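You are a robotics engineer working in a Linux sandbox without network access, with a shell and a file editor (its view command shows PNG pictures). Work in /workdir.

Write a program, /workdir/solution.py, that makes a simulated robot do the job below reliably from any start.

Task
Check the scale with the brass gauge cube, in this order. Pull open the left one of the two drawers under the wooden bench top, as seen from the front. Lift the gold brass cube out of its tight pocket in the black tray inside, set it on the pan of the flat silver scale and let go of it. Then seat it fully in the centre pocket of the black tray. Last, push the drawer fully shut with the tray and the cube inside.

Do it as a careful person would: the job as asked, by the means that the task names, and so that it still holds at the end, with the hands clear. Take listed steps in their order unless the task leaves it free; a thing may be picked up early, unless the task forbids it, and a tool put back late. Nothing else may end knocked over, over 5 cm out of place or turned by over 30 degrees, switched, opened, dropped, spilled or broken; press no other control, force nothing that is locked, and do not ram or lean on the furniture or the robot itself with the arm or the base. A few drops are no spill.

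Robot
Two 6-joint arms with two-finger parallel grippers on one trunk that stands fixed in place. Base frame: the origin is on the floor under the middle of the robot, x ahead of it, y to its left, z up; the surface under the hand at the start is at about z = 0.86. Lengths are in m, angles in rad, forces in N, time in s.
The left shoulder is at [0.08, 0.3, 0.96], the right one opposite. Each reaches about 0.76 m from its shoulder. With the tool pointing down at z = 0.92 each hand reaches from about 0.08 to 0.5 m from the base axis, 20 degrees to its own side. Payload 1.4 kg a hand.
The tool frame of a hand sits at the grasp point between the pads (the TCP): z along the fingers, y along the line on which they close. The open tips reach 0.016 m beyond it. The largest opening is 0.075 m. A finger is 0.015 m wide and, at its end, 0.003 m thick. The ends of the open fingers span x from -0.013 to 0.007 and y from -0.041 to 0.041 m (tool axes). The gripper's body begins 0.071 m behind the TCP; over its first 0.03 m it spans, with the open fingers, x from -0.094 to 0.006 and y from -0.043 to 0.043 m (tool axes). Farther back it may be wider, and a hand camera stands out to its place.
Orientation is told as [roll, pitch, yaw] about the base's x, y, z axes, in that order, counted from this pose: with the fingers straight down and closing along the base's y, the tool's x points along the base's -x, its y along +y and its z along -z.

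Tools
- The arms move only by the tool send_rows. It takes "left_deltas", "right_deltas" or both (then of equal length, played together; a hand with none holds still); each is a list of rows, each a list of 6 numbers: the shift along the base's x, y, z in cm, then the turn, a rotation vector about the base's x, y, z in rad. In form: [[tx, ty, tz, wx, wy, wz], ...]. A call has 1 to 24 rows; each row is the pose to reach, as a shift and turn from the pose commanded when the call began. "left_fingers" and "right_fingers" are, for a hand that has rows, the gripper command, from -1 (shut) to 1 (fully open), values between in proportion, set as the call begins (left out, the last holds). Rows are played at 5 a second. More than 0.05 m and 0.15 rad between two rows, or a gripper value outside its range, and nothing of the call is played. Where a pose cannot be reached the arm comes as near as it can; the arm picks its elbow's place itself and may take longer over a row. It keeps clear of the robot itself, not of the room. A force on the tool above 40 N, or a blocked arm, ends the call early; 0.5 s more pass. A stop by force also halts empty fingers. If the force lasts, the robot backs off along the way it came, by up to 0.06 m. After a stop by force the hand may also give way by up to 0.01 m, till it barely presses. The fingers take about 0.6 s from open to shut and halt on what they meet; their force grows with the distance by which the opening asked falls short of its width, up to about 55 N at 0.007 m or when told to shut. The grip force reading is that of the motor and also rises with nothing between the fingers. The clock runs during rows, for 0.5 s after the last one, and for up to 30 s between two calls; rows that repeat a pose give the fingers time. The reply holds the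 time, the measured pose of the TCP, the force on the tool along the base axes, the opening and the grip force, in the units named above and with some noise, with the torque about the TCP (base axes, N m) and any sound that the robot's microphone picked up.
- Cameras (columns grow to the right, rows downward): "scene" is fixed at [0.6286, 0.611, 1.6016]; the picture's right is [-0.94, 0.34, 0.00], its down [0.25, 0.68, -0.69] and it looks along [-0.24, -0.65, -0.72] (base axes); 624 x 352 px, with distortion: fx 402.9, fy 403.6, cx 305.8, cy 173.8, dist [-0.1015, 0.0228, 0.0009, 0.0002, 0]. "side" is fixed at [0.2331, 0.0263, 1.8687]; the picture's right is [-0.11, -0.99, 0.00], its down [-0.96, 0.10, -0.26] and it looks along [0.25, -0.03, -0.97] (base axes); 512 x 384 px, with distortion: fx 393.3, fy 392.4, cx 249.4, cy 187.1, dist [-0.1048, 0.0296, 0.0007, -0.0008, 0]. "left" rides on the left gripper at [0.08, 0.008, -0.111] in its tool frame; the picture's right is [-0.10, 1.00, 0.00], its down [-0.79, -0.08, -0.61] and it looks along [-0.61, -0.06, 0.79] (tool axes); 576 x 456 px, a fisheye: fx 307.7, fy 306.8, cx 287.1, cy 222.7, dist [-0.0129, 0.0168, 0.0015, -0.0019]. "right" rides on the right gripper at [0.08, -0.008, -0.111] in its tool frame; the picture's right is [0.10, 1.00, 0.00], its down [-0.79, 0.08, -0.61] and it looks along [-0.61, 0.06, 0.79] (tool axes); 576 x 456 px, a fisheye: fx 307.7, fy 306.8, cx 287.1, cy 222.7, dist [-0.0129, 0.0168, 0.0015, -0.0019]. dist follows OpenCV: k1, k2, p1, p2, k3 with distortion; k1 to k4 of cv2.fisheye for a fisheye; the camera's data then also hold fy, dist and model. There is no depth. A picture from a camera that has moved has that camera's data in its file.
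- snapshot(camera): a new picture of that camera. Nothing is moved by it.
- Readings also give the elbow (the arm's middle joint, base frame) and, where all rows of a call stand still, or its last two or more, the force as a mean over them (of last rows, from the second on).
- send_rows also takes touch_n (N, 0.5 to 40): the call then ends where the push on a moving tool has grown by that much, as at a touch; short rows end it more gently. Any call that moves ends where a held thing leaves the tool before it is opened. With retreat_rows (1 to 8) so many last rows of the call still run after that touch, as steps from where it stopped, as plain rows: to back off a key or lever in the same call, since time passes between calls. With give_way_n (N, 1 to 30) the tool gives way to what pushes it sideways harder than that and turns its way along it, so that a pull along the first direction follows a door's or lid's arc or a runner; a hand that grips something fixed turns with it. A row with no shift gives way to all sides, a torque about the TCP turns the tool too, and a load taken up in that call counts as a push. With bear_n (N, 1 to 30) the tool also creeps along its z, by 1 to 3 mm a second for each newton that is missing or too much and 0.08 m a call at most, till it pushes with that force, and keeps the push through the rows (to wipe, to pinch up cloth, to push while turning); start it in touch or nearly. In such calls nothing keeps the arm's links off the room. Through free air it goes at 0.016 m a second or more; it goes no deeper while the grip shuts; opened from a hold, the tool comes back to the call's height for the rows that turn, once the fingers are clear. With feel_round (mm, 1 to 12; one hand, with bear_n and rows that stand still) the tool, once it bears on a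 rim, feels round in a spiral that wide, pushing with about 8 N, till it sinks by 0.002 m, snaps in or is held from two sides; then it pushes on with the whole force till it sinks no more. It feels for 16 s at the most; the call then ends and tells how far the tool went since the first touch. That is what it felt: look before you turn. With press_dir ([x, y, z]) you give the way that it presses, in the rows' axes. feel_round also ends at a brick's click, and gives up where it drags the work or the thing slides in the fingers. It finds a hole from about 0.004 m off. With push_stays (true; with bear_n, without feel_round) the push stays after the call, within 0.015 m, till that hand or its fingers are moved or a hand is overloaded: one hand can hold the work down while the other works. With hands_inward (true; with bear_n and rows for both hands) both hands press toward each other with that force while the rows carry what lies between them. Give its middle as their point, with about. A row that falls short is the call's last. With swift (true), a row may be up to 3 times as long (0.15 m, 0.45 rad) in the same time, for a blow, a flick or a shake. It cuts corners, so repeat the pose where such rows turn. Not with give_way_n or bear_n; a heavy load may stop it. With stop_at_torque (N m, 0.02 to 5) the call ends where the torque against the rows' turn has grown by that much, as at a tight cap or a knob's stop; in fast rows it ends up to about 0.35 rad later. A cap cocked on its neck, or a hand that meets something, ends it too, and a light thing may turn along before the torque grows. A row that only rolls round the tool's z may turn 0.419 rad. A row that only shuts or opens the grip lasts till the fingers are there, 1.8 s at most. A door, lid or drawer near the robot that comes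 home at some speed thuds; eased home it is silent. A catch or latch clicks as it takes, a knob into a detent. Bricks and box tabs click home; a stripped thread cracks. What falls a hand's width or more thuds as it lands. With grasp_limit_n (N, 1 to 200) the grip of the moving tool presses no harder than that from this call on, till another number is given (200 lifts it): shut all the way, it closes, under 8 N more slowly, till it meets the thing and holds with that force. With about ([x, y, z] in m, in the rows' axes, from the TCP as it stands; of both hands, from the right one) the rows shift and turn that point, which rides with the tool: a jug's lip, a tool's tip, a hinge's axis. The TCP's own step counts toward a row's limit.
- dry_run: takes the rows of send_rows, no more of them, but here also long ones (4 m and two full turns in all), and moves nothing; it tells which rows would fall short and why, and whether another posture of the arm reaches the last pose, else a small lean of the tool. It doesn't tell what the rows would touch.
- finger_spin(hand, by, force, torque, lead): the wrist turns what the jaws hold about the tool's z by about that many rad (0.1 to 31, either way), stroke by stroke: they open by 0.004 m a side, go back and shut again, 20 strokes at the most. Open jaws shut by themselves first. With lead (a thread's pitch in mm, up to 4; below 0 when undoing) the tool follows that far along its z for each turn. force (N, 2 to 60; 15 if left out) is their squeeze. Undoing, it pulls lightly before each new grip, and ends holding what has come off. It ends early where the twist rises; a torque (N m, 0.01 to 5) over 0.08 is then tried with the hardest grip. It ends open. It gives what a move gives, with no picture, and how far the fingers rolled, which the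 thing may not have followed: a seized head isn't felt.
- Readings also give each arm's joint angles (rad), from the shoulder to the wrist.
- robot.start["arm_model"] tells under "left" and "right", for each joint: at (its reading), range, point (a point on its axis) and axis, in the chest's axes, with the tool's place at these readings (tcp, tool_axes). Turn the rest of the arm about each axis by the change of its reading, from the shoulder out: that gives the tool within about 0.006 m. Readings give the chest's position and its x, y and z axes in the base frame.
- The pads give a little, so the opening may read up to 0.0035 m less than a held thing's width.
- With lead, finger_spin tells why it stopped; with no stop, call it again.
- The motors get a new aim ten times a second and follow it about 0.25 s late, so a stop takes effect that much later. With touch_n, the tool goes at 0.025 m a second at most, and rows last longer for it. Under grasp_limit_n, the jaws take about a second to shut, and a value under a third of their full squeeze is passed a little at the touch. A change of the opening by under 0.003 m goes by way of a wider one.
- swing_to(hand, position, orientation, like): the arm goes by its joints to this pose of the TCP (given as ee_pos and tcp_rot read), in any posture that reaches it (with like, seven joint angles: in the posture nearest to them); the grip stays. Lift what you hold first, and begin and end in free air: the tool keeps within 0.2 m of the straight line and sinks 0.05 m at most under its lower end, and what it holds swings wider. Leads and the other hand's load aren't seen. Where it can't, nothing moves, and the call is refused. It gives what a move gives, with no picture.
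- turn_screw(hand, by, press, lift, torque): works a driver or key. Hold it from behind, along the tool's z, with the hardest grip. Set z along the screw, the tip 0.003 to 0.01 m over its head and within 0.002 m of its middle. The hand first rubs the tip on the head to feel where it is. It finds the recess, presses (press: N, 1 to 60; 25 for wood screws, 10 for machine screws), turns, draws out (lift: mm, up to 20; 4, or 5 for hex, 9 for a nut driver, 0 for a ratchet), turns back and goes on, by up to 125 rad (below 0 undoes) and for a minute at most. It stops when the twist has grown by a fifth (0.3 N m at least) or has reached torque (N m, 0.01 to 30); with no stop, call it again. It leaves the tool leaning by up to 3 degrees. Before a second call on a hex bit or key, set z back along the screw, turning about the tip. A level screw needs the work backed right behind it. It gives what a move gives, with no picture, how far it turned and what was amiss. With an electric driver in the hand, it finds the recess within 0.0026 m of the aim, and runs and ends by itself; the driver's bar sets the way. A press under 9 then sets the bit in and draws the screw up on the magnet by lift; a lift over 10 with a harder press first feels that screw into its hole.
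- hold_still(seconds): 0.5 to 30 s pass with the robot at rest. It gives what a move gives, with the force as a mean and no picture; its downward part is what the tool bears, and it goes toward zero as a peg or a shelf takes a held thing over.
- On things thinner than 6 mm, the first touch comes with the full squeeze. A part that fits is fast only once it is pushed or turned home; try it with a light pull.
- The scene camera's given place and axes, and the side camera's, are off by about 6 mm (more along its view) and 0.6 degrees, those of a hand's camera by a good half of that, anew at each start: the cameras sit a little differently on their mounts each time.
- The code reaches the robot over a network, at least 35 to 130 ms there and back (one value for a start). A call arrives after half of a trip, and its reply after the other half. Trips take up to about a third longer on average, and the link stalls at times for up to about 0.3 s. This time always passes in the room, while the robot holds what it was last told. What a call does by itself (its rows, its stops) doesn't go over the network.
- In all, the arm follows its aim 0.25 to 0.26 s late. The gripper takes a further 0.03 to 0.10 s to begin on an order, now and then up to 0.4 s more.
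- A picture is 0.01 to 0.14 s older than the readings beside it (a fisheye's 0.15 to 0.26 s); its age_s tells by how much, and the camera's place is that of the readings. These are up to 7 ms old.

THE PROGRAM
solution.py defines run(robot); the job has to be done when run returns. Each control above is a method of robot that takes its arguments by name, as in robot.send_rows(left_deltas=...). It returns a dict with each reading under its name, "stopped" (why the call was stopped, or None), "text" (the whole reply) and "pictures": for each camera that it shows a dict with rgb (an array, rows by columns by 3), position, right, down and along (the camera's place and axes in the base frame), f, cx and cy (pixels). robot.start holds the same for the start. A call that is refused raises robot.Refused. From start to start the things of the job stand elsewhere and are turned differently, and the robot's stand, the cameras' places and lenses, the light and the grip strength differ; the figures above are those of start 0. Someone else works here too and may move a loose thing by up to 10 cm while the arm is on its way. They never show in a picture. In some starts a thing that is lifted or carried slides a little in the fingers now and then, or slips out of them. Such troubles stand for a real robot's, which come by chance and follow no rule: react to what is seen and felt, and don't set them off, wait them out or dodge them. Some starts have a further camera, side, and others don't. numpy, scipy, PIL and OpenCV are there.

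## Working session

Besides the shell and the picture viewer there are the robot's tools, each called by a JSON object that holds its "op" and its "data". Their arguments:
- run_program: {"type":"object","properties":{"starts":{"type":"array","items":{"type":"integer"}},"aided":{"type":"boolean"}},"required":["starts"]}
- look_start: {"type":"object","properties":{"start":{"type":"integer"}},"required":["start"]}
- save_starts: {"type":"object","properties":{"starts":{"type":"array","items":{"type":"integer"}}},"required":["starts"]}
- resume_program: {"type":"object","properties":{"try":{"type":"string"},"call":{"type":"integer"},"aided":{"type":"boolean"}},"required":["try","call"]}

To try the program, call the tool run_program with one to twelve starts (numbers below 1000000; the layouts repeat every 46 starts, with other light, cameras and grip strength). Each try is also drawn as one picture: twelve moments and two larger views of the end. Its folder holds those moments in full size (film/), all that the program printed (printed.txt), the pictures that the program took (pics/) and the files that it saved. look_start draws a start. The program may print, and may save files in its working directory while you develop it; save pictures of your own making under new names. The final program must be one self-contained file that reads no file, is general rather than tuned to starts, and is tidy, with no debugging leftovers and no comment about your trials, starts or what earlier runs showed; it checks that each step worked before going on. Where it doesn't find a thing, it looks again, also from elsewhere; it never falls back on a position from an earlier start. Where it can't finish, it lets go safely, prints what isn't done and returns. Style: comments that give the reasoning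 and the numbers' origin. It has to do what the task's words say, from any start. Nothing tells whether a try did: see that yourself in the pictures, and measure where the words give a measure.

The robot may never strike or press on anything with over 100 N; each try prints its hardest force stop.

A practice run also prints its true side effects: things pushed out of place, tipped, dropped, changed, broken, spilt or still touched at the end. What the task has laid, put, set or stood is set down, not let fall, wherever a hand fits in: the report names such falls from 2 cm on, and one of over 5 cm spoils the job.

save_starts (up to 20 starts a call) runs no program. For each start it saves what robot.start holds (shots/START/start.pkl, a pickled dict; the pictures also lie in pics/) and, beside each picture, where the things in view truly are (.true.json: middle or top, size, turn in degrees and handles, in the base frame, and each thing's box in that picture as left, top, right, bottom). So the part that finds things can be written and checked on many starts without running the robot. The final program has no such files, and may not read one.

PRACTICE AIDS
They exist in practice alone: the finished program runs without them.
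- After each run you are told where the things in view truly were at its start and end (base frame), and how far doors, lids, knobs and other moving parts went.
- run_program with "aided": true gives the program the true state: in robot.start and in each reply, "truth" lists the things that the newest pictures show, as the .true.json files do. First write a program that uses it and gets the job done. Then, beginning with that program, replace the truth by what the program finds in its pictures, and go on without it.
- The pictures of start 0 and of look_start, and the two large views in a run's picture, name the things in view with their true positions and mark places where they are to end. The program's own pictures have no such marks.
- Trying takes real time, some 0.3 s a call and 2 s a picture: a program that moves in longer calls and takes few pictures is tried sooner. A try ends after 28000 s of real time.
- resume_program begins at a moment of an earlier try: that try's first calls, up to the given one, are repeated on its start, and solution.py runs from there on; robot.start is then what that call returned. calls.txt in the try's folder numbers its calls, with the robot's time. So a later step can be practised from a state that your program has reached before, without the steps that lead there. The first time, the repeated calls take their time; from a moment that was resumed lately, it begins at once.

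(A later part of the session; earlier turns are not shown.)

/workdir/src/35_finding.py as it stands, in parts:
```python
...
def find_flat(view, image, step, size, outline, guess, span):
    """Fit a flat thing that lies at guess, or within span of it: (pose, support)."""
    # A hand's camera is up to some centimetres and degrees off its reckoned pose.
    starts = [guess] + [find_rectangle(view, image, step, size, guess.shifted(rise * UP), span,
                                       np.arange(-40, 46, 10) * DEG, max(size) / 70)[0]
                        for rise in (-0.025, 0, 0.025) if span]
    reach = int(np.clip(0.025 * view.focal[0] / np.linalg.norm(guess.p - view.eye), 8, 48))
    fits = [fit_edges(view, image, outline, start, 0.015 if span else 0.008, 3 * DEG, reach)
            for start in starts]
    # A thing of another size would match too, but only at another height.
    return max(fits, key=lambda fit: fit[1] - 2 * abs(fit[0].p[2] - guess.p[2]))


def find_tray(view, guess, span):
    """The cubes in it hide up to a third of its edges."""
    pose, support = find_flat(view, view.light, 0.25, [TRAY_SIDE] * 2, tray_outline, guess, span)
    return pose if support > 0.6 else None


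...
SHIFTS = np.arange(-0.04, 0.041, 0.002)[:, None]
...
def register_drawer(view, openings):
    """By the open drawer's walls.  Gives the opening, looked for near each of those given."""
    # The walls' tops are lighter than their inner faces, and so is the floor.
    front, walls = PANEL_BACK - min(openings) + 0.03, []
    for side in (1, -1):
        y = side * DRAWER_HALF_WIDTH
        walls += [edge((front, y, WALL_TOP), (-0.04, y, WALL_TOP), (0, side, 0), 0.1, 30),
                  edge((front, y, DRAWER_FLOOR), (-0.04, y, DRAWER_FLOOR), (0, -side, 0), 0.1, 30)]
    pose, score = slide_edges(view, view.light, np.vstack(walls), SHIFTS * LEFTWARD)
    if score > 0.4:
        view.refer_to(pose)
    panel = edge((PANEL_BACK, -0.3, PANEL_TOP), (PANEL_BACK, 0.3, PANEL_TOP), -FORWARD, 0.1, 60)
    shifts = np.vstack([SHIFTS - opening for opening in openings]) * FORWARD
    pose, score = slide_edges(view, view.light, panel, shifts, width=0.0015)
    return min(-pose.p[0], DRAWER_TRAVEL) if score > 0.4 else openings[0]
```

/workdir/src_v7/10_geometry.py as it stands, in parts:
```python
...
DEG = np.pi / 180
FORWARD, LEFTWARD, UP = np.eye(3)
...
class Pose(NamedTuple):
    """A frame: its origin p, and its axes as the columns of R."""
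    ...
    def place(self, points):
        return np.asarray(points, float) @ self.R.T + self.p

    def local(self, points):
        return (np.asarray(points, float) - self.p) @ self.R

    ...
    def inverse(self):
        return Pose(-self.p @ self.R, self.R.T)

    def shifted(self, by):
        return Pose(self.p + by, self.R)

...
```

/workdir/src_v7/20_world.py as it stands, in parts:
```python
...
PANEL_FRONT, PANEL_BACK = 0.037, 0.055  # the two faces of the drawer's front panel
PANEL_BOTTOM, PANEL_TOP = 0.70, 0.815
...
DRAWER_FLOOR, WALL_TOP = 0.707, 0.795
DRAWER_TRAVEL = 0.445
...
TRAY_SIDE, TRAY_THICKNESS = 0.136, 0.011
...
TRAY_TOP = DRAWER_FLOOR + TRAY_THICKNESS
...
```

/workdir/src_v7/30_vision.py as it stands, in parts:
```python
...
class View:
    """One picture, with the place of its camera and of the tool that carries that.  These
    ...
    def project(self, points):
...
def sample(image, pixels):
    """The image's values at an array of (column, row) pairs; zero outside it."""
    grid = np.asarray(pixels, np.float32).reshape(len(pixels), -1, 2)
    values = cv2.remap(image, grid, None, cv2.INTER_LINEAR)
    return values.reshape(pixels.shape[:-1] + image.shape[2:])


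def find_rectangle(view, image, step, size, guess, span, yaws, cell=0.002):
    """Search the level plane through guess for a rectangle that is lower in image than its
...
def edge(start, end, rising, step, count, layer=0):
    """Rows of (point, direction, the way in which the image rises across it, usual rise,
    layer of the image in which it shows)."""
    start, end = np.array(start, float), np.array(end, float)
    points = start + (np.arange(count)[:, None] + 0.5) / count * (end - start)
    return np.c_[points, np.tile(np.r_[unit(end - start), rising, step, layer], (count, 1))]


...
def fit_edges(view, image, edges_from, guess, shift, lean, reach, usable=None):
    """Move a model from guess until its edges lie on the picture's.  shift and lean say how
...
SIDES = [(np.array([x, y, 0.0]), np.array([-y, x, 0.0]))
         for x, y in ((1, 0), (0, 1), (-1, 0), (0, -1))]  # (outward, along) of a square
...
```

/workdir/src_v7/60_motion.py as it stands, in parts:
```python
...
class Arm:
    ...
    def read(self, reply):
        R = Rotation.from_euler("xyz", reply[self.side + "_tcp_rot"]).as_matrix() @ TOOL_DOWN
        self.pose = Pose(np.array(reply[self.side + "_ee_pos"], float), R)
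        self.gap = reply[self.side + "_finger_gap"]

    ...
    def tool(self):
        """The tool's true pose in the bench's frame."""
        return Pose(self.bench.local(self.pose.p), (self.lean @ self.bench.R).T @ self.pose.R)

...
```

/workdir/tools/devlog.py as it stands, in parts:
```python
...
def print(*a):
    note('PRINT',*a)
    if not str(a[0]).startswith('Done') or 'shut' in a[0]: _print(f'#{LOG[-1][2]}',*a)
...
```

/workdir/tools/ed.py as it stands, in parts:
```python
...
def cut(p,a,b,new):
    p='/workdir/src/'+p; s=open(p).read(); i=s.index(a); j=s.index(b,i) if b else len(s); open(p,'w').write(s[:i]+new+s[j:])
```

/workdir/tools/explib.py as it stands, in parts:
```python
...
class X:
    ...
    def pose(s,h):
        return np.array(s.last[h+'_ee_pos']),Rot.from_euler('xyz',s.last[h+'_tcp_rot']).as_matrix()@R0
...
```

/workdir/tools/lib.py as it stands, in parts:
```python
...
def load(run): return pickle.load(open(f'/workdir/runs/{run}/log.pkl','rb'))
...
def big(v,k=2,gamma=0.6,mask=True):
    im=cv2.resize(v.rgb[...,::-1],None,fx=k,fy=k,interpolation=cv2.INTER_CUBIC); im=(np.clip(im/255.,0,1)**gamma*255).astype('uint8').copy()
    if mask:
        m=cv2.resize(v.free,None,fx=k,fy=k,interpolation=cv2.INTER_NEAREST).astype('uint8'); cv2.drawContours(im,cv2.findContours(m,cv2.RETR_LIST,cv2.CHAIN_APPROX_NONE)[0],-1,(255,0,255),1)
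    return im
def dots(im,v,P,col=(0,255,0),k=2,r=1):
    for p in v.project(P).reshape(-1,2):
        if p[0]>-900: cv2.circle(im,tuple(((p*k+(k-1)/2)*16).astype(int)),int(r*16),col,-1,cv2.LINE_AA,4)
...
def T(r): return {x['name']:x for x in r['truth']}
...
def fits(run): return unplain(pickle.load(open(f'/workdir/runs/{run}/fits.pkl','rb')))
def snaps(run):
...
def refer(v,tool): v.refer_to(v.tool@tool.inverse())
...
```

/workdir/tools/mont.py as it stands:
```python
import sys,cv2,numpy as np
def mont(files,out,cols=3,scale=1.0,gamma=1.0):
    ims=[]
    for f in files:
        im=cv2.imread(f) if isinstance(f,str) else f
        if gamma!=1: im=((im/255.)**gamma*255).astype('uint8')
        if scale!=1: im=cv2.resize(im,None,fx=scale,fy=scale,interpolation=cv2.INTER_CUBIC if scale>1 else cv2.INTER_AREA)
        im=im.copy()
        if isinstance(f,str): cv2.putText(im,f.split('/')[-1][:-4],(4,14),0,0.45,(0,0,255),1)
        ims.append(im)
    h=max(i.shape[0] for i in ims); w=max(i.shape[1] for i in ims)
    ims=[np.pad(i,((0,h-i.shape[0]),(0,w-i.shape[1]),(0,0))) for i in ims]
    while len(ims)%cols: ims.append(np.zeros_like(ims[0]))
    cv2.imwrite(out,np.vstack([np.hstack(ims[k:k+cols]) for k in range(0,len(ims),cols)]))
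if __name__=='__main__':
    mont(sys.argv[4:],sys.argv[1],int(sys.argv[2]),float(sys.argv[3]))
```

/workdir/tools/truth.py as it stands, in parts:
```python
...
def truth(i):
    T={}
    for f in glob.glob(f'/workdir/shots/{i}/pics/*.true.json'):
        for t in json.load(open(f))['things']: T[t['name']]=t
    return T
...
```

```bash
cd /workdir; cat > /tmp/t9.py <<'E'
exec(open('/workdir/tools/lib.py').read())
D=pickle.load(open('/tmp/trays_023.pkl','rb'))+pickle.load(open('/tmp/trays_025.pkl','rb'))
best=[];
for run,n,tag,t0,g,tp,C in D:
    g=Pose(*g); C=[(Pose(*c),s) for c,s in C]
    sc=[s-2*abs(c.p[2]-g.p[2]) for c,s in C]; i=int(np.argmax(sc)); c,s=C[i]
    rivals=[(sc[j],j) for j in range(4) if np.linalg.norm(C[j][0].p-c.p)>0.015]
    m,j=max(rivals) if rivals else (-1,i)
    e=np.linalg.norm(c.p-tp); best.append(s)
    if sc[i]-m<0.12 or s<0.65 or e>0.035:
        print(run[:3],run[9:],n,tag[:22].ljust(22),f'best s={s:.2f} err={((c.p-tp)*1000).round()} dg={((c.p-g.p)*1000).round()} | rival s={C[j][1]:.2f} err={((C[j][0].p-tp)*1000).round()} margin {sc[i]-m:.2f}')
print(len(D),np.percentile(best,[1,5,10,25,50,90]).round(2))
E
python /tmp/t9.py
```

```text
023 10 163 take_bearings<set_down best s=0.31 err=[ 7. 39. 10.] dg=[ 2. 16. -1.] | rival s=0.22 err=[-91. 172.  32.] margin 0.13
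023 2 160 take_bearings<set_down best s=0.62 err=[3. 8. 5.] dg=[1. 9. 5.] | rival s=0.46 err=[ 39.  49. -36.] margin 0.22
023 2 180 take_bearings<pick     best s=0.53 err=[4. 9. 3.] dg=[-0.  1. -1.] | rival s=0.48 err=[ 15.  33. -28.] margin 0.12
023 2 355 take_bearings<pick     best s=0.60 err=[-3.  0. -0.] dg=[-0.  1. -0.] | rival s=0.45 err=[ 59. -13. -29.] margin 0.21
023 2 403 take_bearings<pick     best s=0.60 err=[-1. -0. -1.] dg=[ 1.  0. -1.] | rival s=0.51 err=[ 83. -25. -45.] margin 0.19
023 3 27 take_bearings<pick     best s=0.87 err=[-5. -0.  6.] dg=[-9.  6.  4.] | rival s=0.78 err=[ 4. 19. -6.] margin 0.10
023 3 76 take_bearings<set_down best s=0.94 err=[-4.  4. 18.] dg=[-7. 11.  3.] | rival s=0.90 err=[ 7. 24.  5.] margin 0.05
024 1 137 survey<find_missing    best s=0.34 err=[  1. 502.  14.] dg=[-74. 235.  18.] | rival s=0.15 err=[ 20. 445. -40.] margin 0.23
024 1 145 survey<find_missing    best s=0.36 err=[ -9. 474.  32.] dg=[-85. 214.  27.] | rival s=0.33 err=[-47. 498.  15.] margin 0.00
024 1 157 survey<find_missing    best s=0.36 err=[-29. 484.  33.] dg=[-110.  223.   29.] | rival s=0.14 err=[-21. 389.  11.] margin 0.18
024 1 169 survey<find_missing    best s=0.34 err=[-12. 494.  24.] dg=[-85. 231.  19.] | rival s=0.32 err=[-16. 474.  35.] margin 0.04
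024 10 80 take_bearings<set_down best s=0.19 err=[-100.  174.   -1.] dg=[-109.  155.  -12.] | rival s=0.15 err=[-82. 179.  27.] margin 0.05
024 14 83 take_bearings<set_down best s=0.76 err=[-9. -0.  4.] dg=[ 3.  4. 11.] | rival s=0.73 err=[-11.  23.  -7.] margin 0.01
024 16 34 take_bearings<pick     best s=0.92 err=[ 7. -5.  5.] dg=[14. -5.  1.] | rival s=0.86 err=[ 18. -20.  -9.] margin 0.08
025 1 22 take_bearings<pick     best s=0.85 err=[-9. -9.  2.] dg=[-24.   3.   8.] | rival s=0.74 err=[ -2. -18. -14.] margin 0.11
025 1 40 survey<find_missing    best s=0.53 err=[ -8. -11.   3.] dg=[3. 0. 0.] | rival s=0.52 err=[ 19. -29. -29.] margin 0.07
025 16 20 survey<find_missing    best s=0.71 err=[-13.  -4.  -2.] dg=[ 48. -90.  13.] | rival s=0.70 err=[ -0. -21. -22.] margin 0.00
025 16 32 survey<find_missing<ma best s=0.73 err=[-14.  -4.  -0.] dg=[ 17. -84.   8.] | rival s=0.73 err=[ -4. -18. -20.] margin 0.01
025 29 249 take_bearings<set_down best s=0.82 err=[-3.  2. -5.] dg=[-3.  2.  1.] | rival s=0.77 err=[ 15.  -4. -20.] margin 0.08
027 1 118 take_bearings<land<set best s=0.04 err=[144.  98. -13.] dg=[151.  90. -15.] | rival s=0.00 err=[-7.  7.  3.] margin 0.01
027 1 141 take_bearings<pick     best s=0.09 err=[96. 93. 36.] dg=[ 93. 108.  26.] | rival s=0.04 err=[114.  80.   7.] margin 0.00
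027 16 20 survey<find_missing    best s=0.76 err=[ -2. -21. -20.] dg=[  57. -108.   -5.] | rival s=0.75 err=[-14.  -4.  -2.] margin 0.02
027 16 64 take_bearings<pick     best s=0.62 err=[ -8.  -0. -10.] dg=[ 1.  2. -3.] | rival s=0.37 err=[ 36.  22. -27.] margin 0.29
027 19 42 survey<find_missing    best s=0.63 err=[5. 3. 3.] dg=[ 1.  4. -1.] | rival s=0.51 err=[ 29.  14. -22.] margin 0.17
027 19 78 take_bearings<pick     best s=0.21 err=[-38. 159.   4.] dg=[-37. 152.  12.] | rival s=0.18 err=[-24. 199. -32.] margin 0.06
027 19 113 take_bearings<land<set best s=0.44 err=[-4. 12. 11.] dg=[-5.  5. 15.] | rival s=0.06 err=[126. 106.  -2.] margin 0.36
027 19 208 take_bearings<pick     best s=0.09 err=[115. 118.  12.] dg=[115. 103.  20.] | rival s=0.02 err=[129.  97.  -6.] margin 0.03
027 19 250 survey<find_missing    best s=0.60 err=[20.  5.  0.] dg=[20.  2. -5.] | rival s=0.57 err=[4. 5. 4.] margin 0.03
027 27 19 survey<find_missing    best s=0.85 err=[-11.  -4.   4.] dg=[-25. -64.  12.] | rival s=0.75 err=[ -2. -18. -14.] margin 0.09
027 29 90 take_bearings<land<sea best s=0.78 err=[ 1.  3. -6.] dg=[-2. 15. -2.] | rival s=0.73 err=[ 40.  -5. -33.] margin 0.11
027 29 124 take_bearings<pick     best s=0.83 err=[-1.  1. -6.] dg=[ 2. -6. -6.] | rival s=0.78 err=[ 15.   8. -17.] margin 0.07
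027 6 24 take_bearings<pick     best s=0.89 err=[-6.  3.  8.] dg=[-6. -5.  8.] | rival s=0.83 err=[ 1. 21. -4.] margin 0.06
217 [0.11 0.51 0.67 0.77 0.85 0.9 ]
```

```bash
cd /workdir; cat > /tmp/t10.py <<'E'
exec(open('/workdir/tools/lib.py').read())
import os
if not os.path.exists('/tmp/trays_x.pkl'):
    out=[]; run='027_start19'; S=snaps(run)
    for n,name,a,r,t0,t1 in fits(run):
        if name=='find_tray' and a[1] and n>250:
            v=S[n][1](); base=v.tool@t0.inverse(); refer(v,t0); guess,span=a; tp=base.local([.462,-.254,TRAY_TOP])
            starts = [guess] + [find_rectangle(v, v.light, .25, [TRAY_SIDE]*2, guess.shifted(rise * UP), span, np.arange(-40, 46, 10) * DEG, TRAY_SIDE / 70)[0] for rise in (-0.025, 0, 0.025)]
            reach = int(np.clip(0.025 * v.focal[0] / np.linalg.norm(guess.p - v.eye), 8, 48))
            C=[fit_edges(v, v.light, tray_outline, s, 0.015, 3 * DEG, reach) for s in starts]
            out.append((run,n,S[n][0],(t0.p,t0.R),(guess.p,guess.R),tp,[((c.p,c.R),s) for c,s in C]))
    pickle.dump(out,open('/tmp/trays_x.pkl','wb'))
D=sum((pickle.load(open(f'/tmp/trays_{k}.pkl','rb')) for k in ('023','025','x')),[])
def region(v,pose,step=0.15,w=0.005):
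    t=np.linspace(-1,1,21)[:,None]*0.06
    outs=np.vstack([out*(TRAY_SIDE/2+w)+along*t-UP*TRAY_THICKNESS*(pose.local(v.eye)@out>TRAY_SIDE/2) for out,along in SIDES]); ins=np.vstack([out*(TRAY_SIDE/2-w)+along*t for out,along in SIDES])
    a,b=v.project(pose.place(outs)),v.project(pose.place(ins)); f=sample(v.free,a)*sample(v.free,b)
    return float(np.sum(f*np.clip((sample(v.light,a)-sample(v.light,b))/step,-.5,1))/max(f.sum(),20))
cur=None; R=[]
for run,n,tag,t0,g,tp,C in D:
    if cur!=run: S=snaps(run); cur=run
    v=S[n][1](); refer(v,Pose(*t0)); g=Pose(*g)
    R.append((run,n,[(np.linalg.norm(Pose(*c).p-tp),s,region(v,Pose(*c)),(Pose(*c).p-g.p),Pose(*c).p,np.arccos(c[1][2,2])/DEG) for c,s in C]))
pickle.dump(R,open('/tmp/trayR.pkl','wb'))
E
python /tmp/t10.py; cat > /tmp/t11.py <<'E'
import pickle,numpy as np
R=pickle.load(open('/tmp/trayR.pkl','rb')); tr=[];fa=[]
for run,n,C in R:
    i=int(np.argmin([c[0] for c in C])); t=C[i]; ok=t[0]<0.028
    riv=[c for c in C if not ok or np.linalg.norm(c[4]-t[4])>0.012]
    if ok: tr.append((t[1],t[2]))
    fa+=[(c[1],c[2]) for c in riv]
    if not ok or not riv: continue
    old=lambda c:c[1]-2*abs(c[3][2]); new=lambda c:(c[1]+c[2])/2-2*abs(c[3][2])
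    a=old(t)-max(map(old,riv)); b=new(t)-max(map(new,riv)); r=max(riv,key=new)
    if min(a,b)<0.1 or (t[1]+t[2])/2<.62: print(run[:3],run[9:],n,f'true s{t[1]:.2f} r{t[2]:.2f} e{t[0]*1000:.0f} l{t[5]:.0f}| rival s{r[1]:.2f} r{r[2]:.2f} e{r[0]*1000:.0f} l{r[5]:.0f} | margins {a:.2f} {b:.2f}')
tr=np.array(tr);fa=np.array(fa)
print('true',np.percentile(tr.mean(1),[0,1,3,5,10,25,50]).round(2),'false',np.percentile(fa.mean(1),[50,75,90,95,99,100]).round(2))
E
python /tmp/t11.py
```

```text
023 2 160 true s0.61 r0.62 e10 l1| rival s0.46 r0.76 e72 l4 | margins 0.21 0.06
023 2 180 true s0.52 r0.48 e10 l3| rival s0.48 r0.69 e46 l7 | margins 0.10 -0.03
023 3 27 true s0.87 r0.96 e8 l1| rival s0.78 r0.80 e21 l4 | margins 0.10 0.13
023 3 76 true s0.93 r0.98 e18 l0| rival s0.90 r0.98 e25 l2 | margins 0.04 0.03
023 3 97 true s0.91 r0.99 e16 l2| rival s0.91 r0.99 e21 l3 | margins 0.02 0.02
024 10 80 true s0.00 r0.00 e23 l0| rival s0.19 r0.38 e200 l3 | margins -0.16 -0.26
024 10 103 true s0.67 r0.41 e13 l7| rival s0.81 r0.71 e15 l0 | margins -0.14 -0.23
024 14 83 true s0.71 r0.78 e10 l2| rival s0.73 r0.80 e27 l5 | margins -0.04 -0.04
024 14 101 true s0.93 r0.87 e6 l3| rival s0.84 r0.86 e15 l2 | margins 0.11 0.07
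024 16 34 true s0.90 r0.86 e10 l4| rival s0.86 r0.79 e28 l6 | margins 0.06 0.08
025 1 40 true s0.53 r0.65 e14 l1| rival s0.52 r0.62 e45 l3 | margins 0.07 0.08
025 16 20 true s0.71 r0.87 e14 l2| rival s0.70 r0.62 e30 l6 | margins 0.00 0.12
025 16 32 true s0.73 r0.90 e15 l2| rival s0.73 r0.59 e27 l8 | margins 0.01 0.16
025 16 34 true s0.92 r0.86 e11 l4| rival s0.83 r0.82 e29 l6 | margins 0.11 0.09
025 16 97 true s0.76 r0.74 e11 l6| rival s0.57 r0.70 e50 l3 | margins 0.16 0.08
025 23 23 true s0.80 r0.73 e7 l1| rival s0.57 r0.79 e49 l1 | margins 0.24 0.09
025 27 74 true s0.75 r0.41 e9 l1| rival s0.65 r0.54 e39 l1 | margins 0.14 0.03
025 29 249 true s0.82 r0.92 e6 l0| rival s0.77 r0.63 e25 l4 | margins 0.08 0.20
027 1 118 true s0.00 r0.00 e10 l0| rival s0.00 r0.30 e143 l3 | margins -0.01 -0.14
027 1 141 true s0.00 r0.00 e18 l0| rival s0.04 r0.37 e139 l1 | margins -0.04 -0.20
027 16 20 true s0.75 r0.88 e14 l2| rival s0.76 r0.63 e29 l6 | margins -0.03 0.11
027 16 64 true s0.62 r0.49 e13 l2| rival s0.37 r0.84 e51 l3 | margins 0.12 -0.01
027 19 78 true s0.00 r0.00 e10 l0| rival s0.21 r0.41 e163 l3 | margins -0.19 -0.29
027 19 113 true s0.44 r0.31 e17 l5| rival s0.06 r0.41 e165 l3 | margins 0.36 0.12
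027 19 208 true s0.00 r0.00 e16 l0| rival s0.02 r0.43 e161 l2 | margins -0.05 -0.22
027 19 250 true s0.57 r0.74 e7 l1| rival s0.60 r0.95 e21 l10 | margins -0.03 -0.12
027 27 19 true s0.85 r0.88 e13 l2| rival s0.75 r0.56 e23 l9 | margins 0.09 0.20
027 29 124 true s0.82 r0.95 e6 l2| rival s0.78 r0.88 e24 l5 | margins 0.06 0.08
027 29 214 true s0.68 r0.64 e9 l0| rival s0.49 r0.84 e48 l9 | margins 0.22 0.02
027 6 24 true s0.89 r1.00 e10 l3| rival s0.83 r0.84 e21 l6 | margins 0.06 0.10
027 19 271 true s0.63 r0.86 e8 l3| rival s0.79 r0.74 e46 l3 | margins -0.12 0.02
true [0.   0.   0.51 0.61 0.73 0.81 0.86] false [0.43 0.61 0.77 0.84 0.96 0.96]
```

```bash
cd /workdir; cat > /tmp/t11.py <<'E'
import pickle,numpy as np
R=pickle.load(open('/tmp/trayR.pkl','rb'))
for wz,wl,wb in [(2,0,0),(2,.02,0),(3,.02,.1),(3,.02,.15),(2,.015,.15),(4,.02,.15)]:
    M=[]
    for run,n,C in R:
        if (run,n)==('024_start10',103): continue
        i=int(np.argmin([c[0] for c in C])); t=C[i]
        riv=[c for c in C if np.linalg.norm(c[4]-t[4])>0.012]
        if t[0]>.028 or t[1]<.45 or not riv: continue
        f=lambda c:c[1]-wz*abs(c[3][2])-wl*c[5]-wb*(np.linalg.norm(c[3][:2])>.025)
        M.append((round(f(t)-max(map(f,riv)),2),run[:3]+run[9:],n))
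    print(wz,wl,wb,[(float(a),b,c) for a,b,c in sorted(M)[:7]])
E
python /tmp/t11.py
cat > /tmp/t12.py <<'E'
exec(open('/workdir/tools/lib.py').read())
import os
out=[]
for run in sorted(os.listdir('runs')):
    if run<'023': continue
    try: S=snaps(run); F=fits(run); L=load(run)
    except Exception as e: continue
    known={}; truth={}
    for x in L: known.update(T(x[-1])); truth[x[2]]=dict(known)
    k=0
    for n,name,a,r,t0,t1 in F:
        if name!='register_drawer': continue
        k+=1
        if k>6: break
        r_=S[n][2]; sd=list(r_['pictures'])[0]; v=S[n][1]()
        out.append((run,n,r_['pictures'][sd],tuple(v.tool),tuple(t0),a[0],r,truth[n]['left inspection bench drawer']['now']))
pickle.dump(out,open('/tmp/drawers.pkl','wb')); print(len(out))
for run,n,pic,t,t0,a,r,now in out:
    v=View(pic,Pose(*t),0.075); refer(v,Pose(*t0))
    print(run[:3],run[9:],n,f'given {np.round(np.array(a)-now,3)} got {r-now:+.3f} eye {v.eye[0]-(PANEL_BACK-now):+.3f} z {v.eye[2]:.2f}') if abs(r-now)>0.012 else 0
E
python /tmp/t12.py
```

```text
2 0 0 [(-0.12, '02719', 271), (-0.04, '02414', 83), (-0.03, '02716', 20), (-0.03, '02719', 250), (0.0, '02516', 20), (0.01, '02516', 32), (0.02, '0233', 97)]
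2 0.02 0 [(-0.13, '02719', 271), (0.01, '02414', 83), (0.03, '0233', 97), (0.05, '02716', 20), (0.06, '02527', 92), (0.07, '02516', 20), (0.08, '0233', 76)]
3 0.02 0.1 [(-0.01, '02719', 271), (0.04, '0233', 97), (0.05, '02716', 20), (0.06, '02415', 25), (0.07, '02516', 20), (0.1, '02414', 83), (0.1, '02414', 101)]
3 0.02 0.15 [(0.01, '02415', 25), (0.04, '0233', 97), (0.04, '02719', 271), (0.05, '02716', 20), (0.07, '02516', 20), (0.1, '02414', 83), (0.1, '02414', 101)]
2 0.015 0.15 [(0.01, '02415', 25), (0.03, '0233', 97), (0.03, '02716', 20), (0.03, '02719', 271), (0.06, '02516', 20), (0.1, '02414', 83), (0.1, '02414', 101)]
4 0.02 0.15 [(0.01, '02415', 25), (0.04, '02716', 20), (0.05, '0233', 97), (0.06, '02516', 20), (0.06, '02719', 271), (0.11, '02414', 83), (0.11, '02414', 101)]
75
025 27 92 given [-0.006 -0.02 ] got -0.038 eye +0.106 z 0.97
025 27 94 given [-0.038 -0.033] got -0.038 eye -0.073 z 0.99
025 29 232 given [-0.003 -0.009] got -0.013 eye +0.056 z 1.06
025 6 39 given [ 0.006 -0.005] got -0.045 eye +0.045 z 0.99
027 19 42 given [ 0.   -0.01] got +0.038 eye -0.076 z 0.98
027 19 96 given [0.038 0.048] got +0.038 eye +0.001 z 0.98
027 19 250 given [0.039 0.028] got +0.079 eye -0.128 z 0.93
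027 19 252 given [0.079 0.089] got +0.079 eye -0.005 z 0.94
027 19 271 given [0.079 0.109] got +0.039 eye +0.084 z 1.00
```

```bash
cd /workdir; cat > /tmp/e.py <<'E'
exec(open('tools/ed.py').read())
cut('35_finding.py','    # A thing of another size would match too','def find_tray','''
    def merit(fit):
        """Other lines may match too, but as a rule at a wrong height, aslant, or elsewhere."""
        shift, axes = guess.inverse() @ fit[0]
        return (fit[1] - 4 * abs(shift[2]) - np.linalg.norm(axes[:2, 2])
                - 0.12 * (np.linalg.norm(shift[:2]) > 0.025))

    return max(fits, key=merit)


''')
E
python /tmp/e.py; cat > /tmp/t13.py <<'E'
exec(open('/workdir/tools/lib.py').read())
D=pickle.load(open('/tmp/drawers.pkl','rb')); ims=[]
for run,n,pic,t,t0,a,r,now in D:
    if (run[:3]+run[9:],n) in [('02527',92),('02527',94),('02529',232),('0256',39),('02719',42),('02719',96)]:
        v=View(pic,Pose(*t),0.075); refer(v,Pose(*t0)); im=big(v,1,.7,False)
        for x,z,c in ((PANEL_BACK,PANEL_TOP,(0,255,0)),(PANEL_FRONT,PANEL_TOP,(0,255,255)),(PANEL_BACK,DRAWER_FLOOR,(255,0,0))):
            dots(im,v,np.linspace((x-now,-.3,z),(x-now,.3,z),30),c,1)
        dots(im,v,np.linspace((PANEL_BACK-r,-.3,PANEL_TOP),(PANEL_BACK-r,.3,PANEL_TOP),30),(0,0,255),1)
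        ims.append(im)
cv2.imwrite('/tmp/ov.png',np.vstack([np.hstack(ims[:3]),np.hstack(ims[3:])]))
E
python /tmp/t13.py
```

```text
(no output)
```

View /tmp/ov.png

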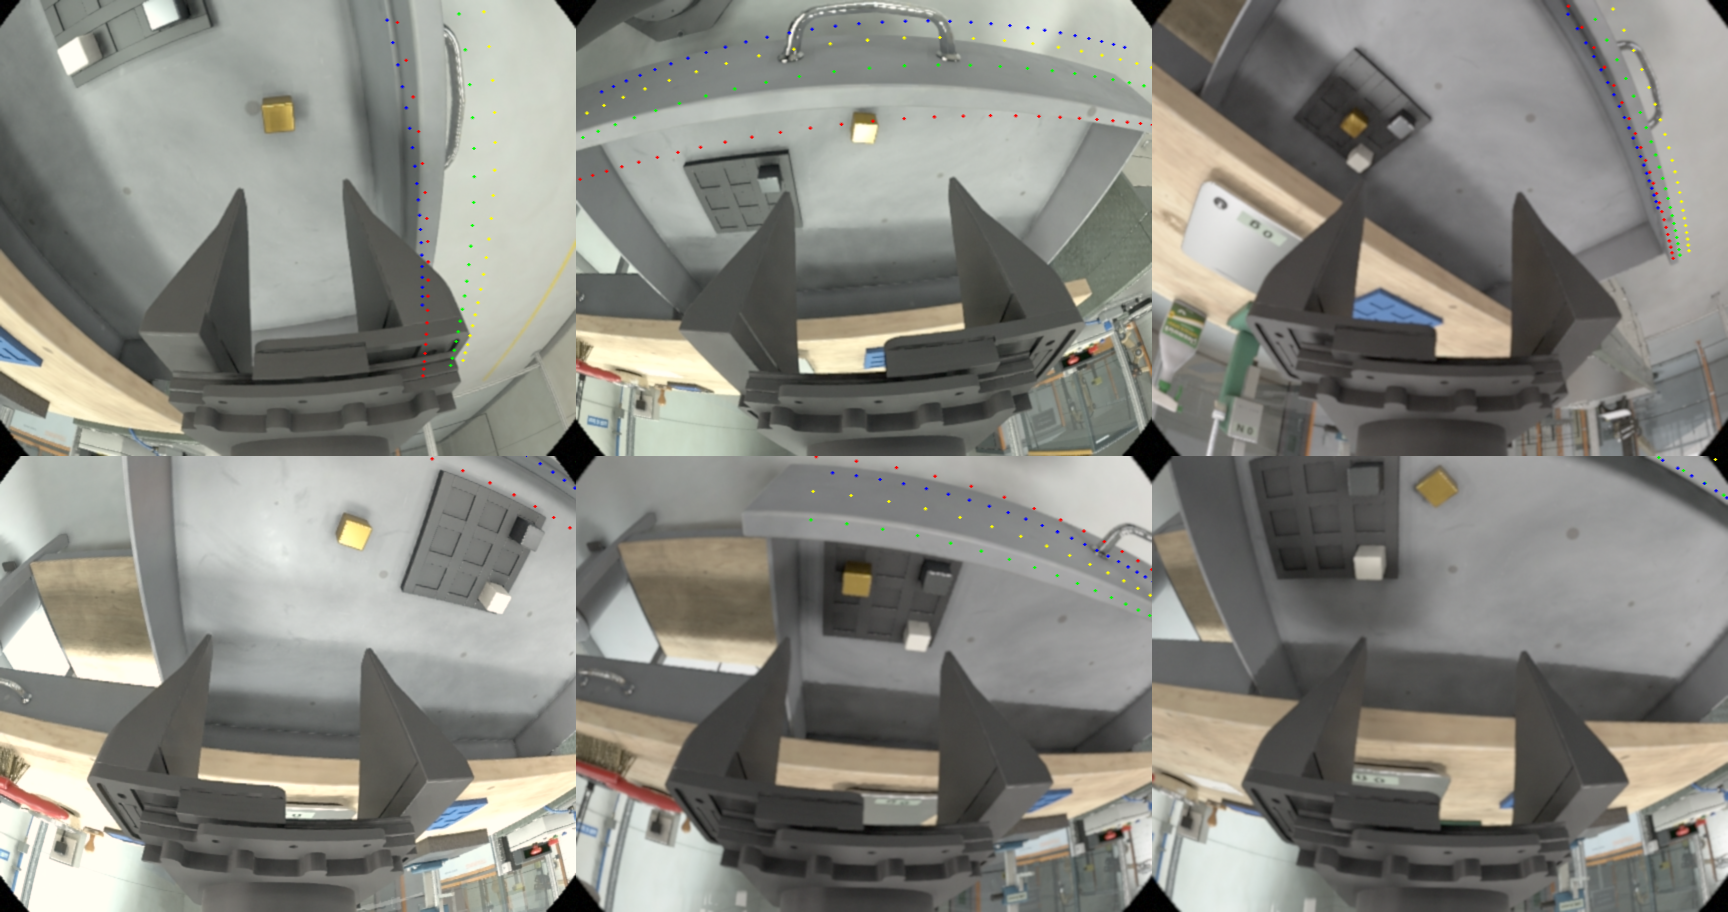

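```bash
cd /workdir; cat > /tmp/e.py <<'E'
exec(open('tools/ed.py').read())
cut('35_finding.py','    panel = edge((PANEL_BACK, -0.3, PANEL_TOP)',None,'''    # Likewise, the face of the front panel that the eye sees is darker than its top and the floor.
    inside = view.eye[0] > PANEL_BACK - openings[0]
    x, foot, out = (PANEL_BACK, DRAWER_FLOOR, 1) if inside else (PANEL_FRONT, PANEL_BOTTOM, -1)
    panel = np.vstack([edge((x, -0.3, z), (x, 0.3, z), sign * FORWARD, 0.1, 40)
                       for z, sign in ((PANEL_TOP, -out), (foot, out))])
    shifts = np.vstack([0.6 * SHIFTS - opening for opening in openings]) * FORWARD
    pose, score = slide_edges(view, view.light, panel, shifts, width=0.0025)
    return min(-pose.p[0], DRAWER_TRAVEL) if score > 0.55 else openings[0]
''')
E
python /tmp/e.py; cat > /tmp/t14.py <<'E'
exec(open('/workdir/tools/lib.py').read())
D=pickle.load(open('/tmp/drawers.pkl','rb')); se=slide_edges; sc=[]
def slide_edges(*a,**k):
    r=se(*a,**k); sc.append(r); return r
o=[]
for run,n,pic,t,t0,a,r,now in D:
    v=View(pic,Pose(*t),0.075); refer(v,Pose(*t0)); g=register_drawer(v,[now-0.008,now-0.008+a[1]-a[0]]); p,s=sc[-1]
    o.append((v.eye[0]-(PANEL_BACK-now),f'{run[:3]}_{run[9:]}#{n} e{v.eye[0]-(PANEL_BACK-now):+.2f} old{(r-now)*1000:+.0f} new{(-p.p[0]-now)*1000:+.0f} s{s:.2f}'))
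o=[x[1] for x in sorted(o)]
for i in range(0,len(o),4): print(' | '.join(x.ljust(38) for x in o[i:i+4]))
E
python /tmp/t14.py
```

```text
027_19#250 e-0.13 old+79 new+16 s0.18  | 027_19#42 e-0.08 old+38 new-9 s0.76    | 025_27#94 e-0.07 old-38 new-11 s0.12   | 024_2#37 e-0.07 old-7 new-6 s0.41     
025_29#19 e-0.07 old+0 new-3 s0.44     | 023_4#17 e-0.06 old-2 new-4 s0.36      | 027_29#19 e-0.06 old-8 new-13 s0.32    | 025_19#20 e-0.06 old+2 new+2 s0.86    
027_19#21 e-0.05 old+0 new-2 s0.92     | 023_10#187 e-0.04 old-0 new-6 s0.67    | 024_1#132 e-0.04 old-1 new-2 s0.54     | 023_10#20 e-0.03 old+0 new-4 s0.60    
024_1#155 e-0.03 old-1 new-14 s0.44    | 025_23#18 e-0.03 old-3 new-2 s0.40     | 024_10#20 e-0.03 old+2 new+0 s0.67     | 024_16#20 e-0.02 old+1 new-31 s0.32   
024_1#125 e-0.02 old+5 new-21 s0.91    | 023_2#699 e-0.02 old-1 new-31 s0.84    | 024_1#167 e-0.01 old-1 new-32 s0.17    | 025_6#18 e-0.01 old+6 new-16 s0.41    
024_1#143 e-0.01 old-1 new-31 s0.27    | 023_18#20 e-0.01 old+0 new-27 s0.42    | 023_3#23 e-0.01 old+4 new-32 s0.53     | 025_9#20 e-0.01 old-8 new-12 s0.11    
027_19#252 e-0.00 old+79 new-27 s0.32  | 024_2#23 e-0.00 old-2 new-26 s0.79     | 027_9#20 e-0.00 old-8 new-32 s0.17     | 023_3#95 e-0.00 old-2 new-25 s0.51    
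027_16#27 e-0.00 old+0 new-32 s0.32    | 024_15#28 e-0.00 old-6 new-427 s0.00   | 024_15#20 e+0.00 old-6 new-31 s0.07    | 023_2#20 e+0.00 old-1 new+8 s0.46     
027_19#96 e+0.00 old+38 new-26 s0.14   | 027_15#20 e+0.00 old-7 new-28 s0.07    | 024_14#19 e+0.00 old-4 new-27 s0.09    | 023_0#24 e+0.00 old-9 new-14 s0.07    
025_29#423 e+0.00 old-8 new-29 s0.44   | 025_27#19 e+0.00 old-6 new-32 s0.03    | 025_16#112 e+0.01 old-3 new-32 s0.00   | 027_29#122 e+0.01 old-5 new+5 s0.34   
027_6#19 e+0.01 old-11 new-13 s0.17    | 024_15#41 e+0.01 old-5 new-444 s0.00   | 025_1#18 e+0.01 old-5 new-6 s0.44      | 025_29#299 e+0.01 old-9 new-2 s0.36   
025_29#343 e+0.01 old-10 new+6 s0.40   | 024_1#19 e+0.01 old-4 new-32 s0.47     | 027_1#19 e+0.01 old-5 new-8 s0.52      | 025_16#20 e+0.01 old-4 new-6 s0.24    
027_29#238 e+0.01 old-11 new+6 s0.39   | 027_15#46 e+0.01 old-6 new-34 s0.01    | 027_27#19 e+0.01 old-7 new-30 s0.05    | 024_15#67 e+0.01 old-5 new-444 s0.00  
023_0#32 e+0.02 old-9 new-15 s0.00     | 025_19#105 e+0.02 old+2 new-31 s0.24   | 025_9#27 e+0.03 old-6 new-4 s0.79      | 025_9#25 e+0.03 old-8 new-416 s0.00   
027_16#111 e+0.03 old+2 new-21 s0.04   | 023_2#695 e+0.04 old-1 new-343 s0.00   | 024_16#32 e+0.04 old+1 new-440 s0.00   | 027_16#25 e+0.04 old+0 new-379 s0.00  
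025_6#39 e+0.04 old-45 new-29 s0.18    | 025_16#32 e+0.05 old-3 new-443 s0.00   | 027_16#20 e+0.05 old+0 new+2 s0.33     | 025_29#32 e+0.05 old-6 new-21 s0.68   
023_0#29 e+0.06 old-9 new-436 s0.00    | 025_29#232 e+0.06 old-13 new-30 s0.51  | 027_29#32 e+0.06 old-8 new-24 s0.69    | 024_20#23 e+0.07 old-0 new-21 s0.47   
027_29#194 e+0.07 old-5 new-380 s0.00  | 027_29#111 e+0.08 old-8 new-375 s0.00  | 027_19#271 e+0.08 old+39 new+25 s0.47  | 027_15#34 e+0.09 old-7 new-428 s0.00  
024_15#25 e+0.10 old-6 new-427 s0.00   | 025_27#92 e+0.11 old-38 new-45 s0.45   | 024_15#94 e+0.13 old+1 new-28 s0.86   
```

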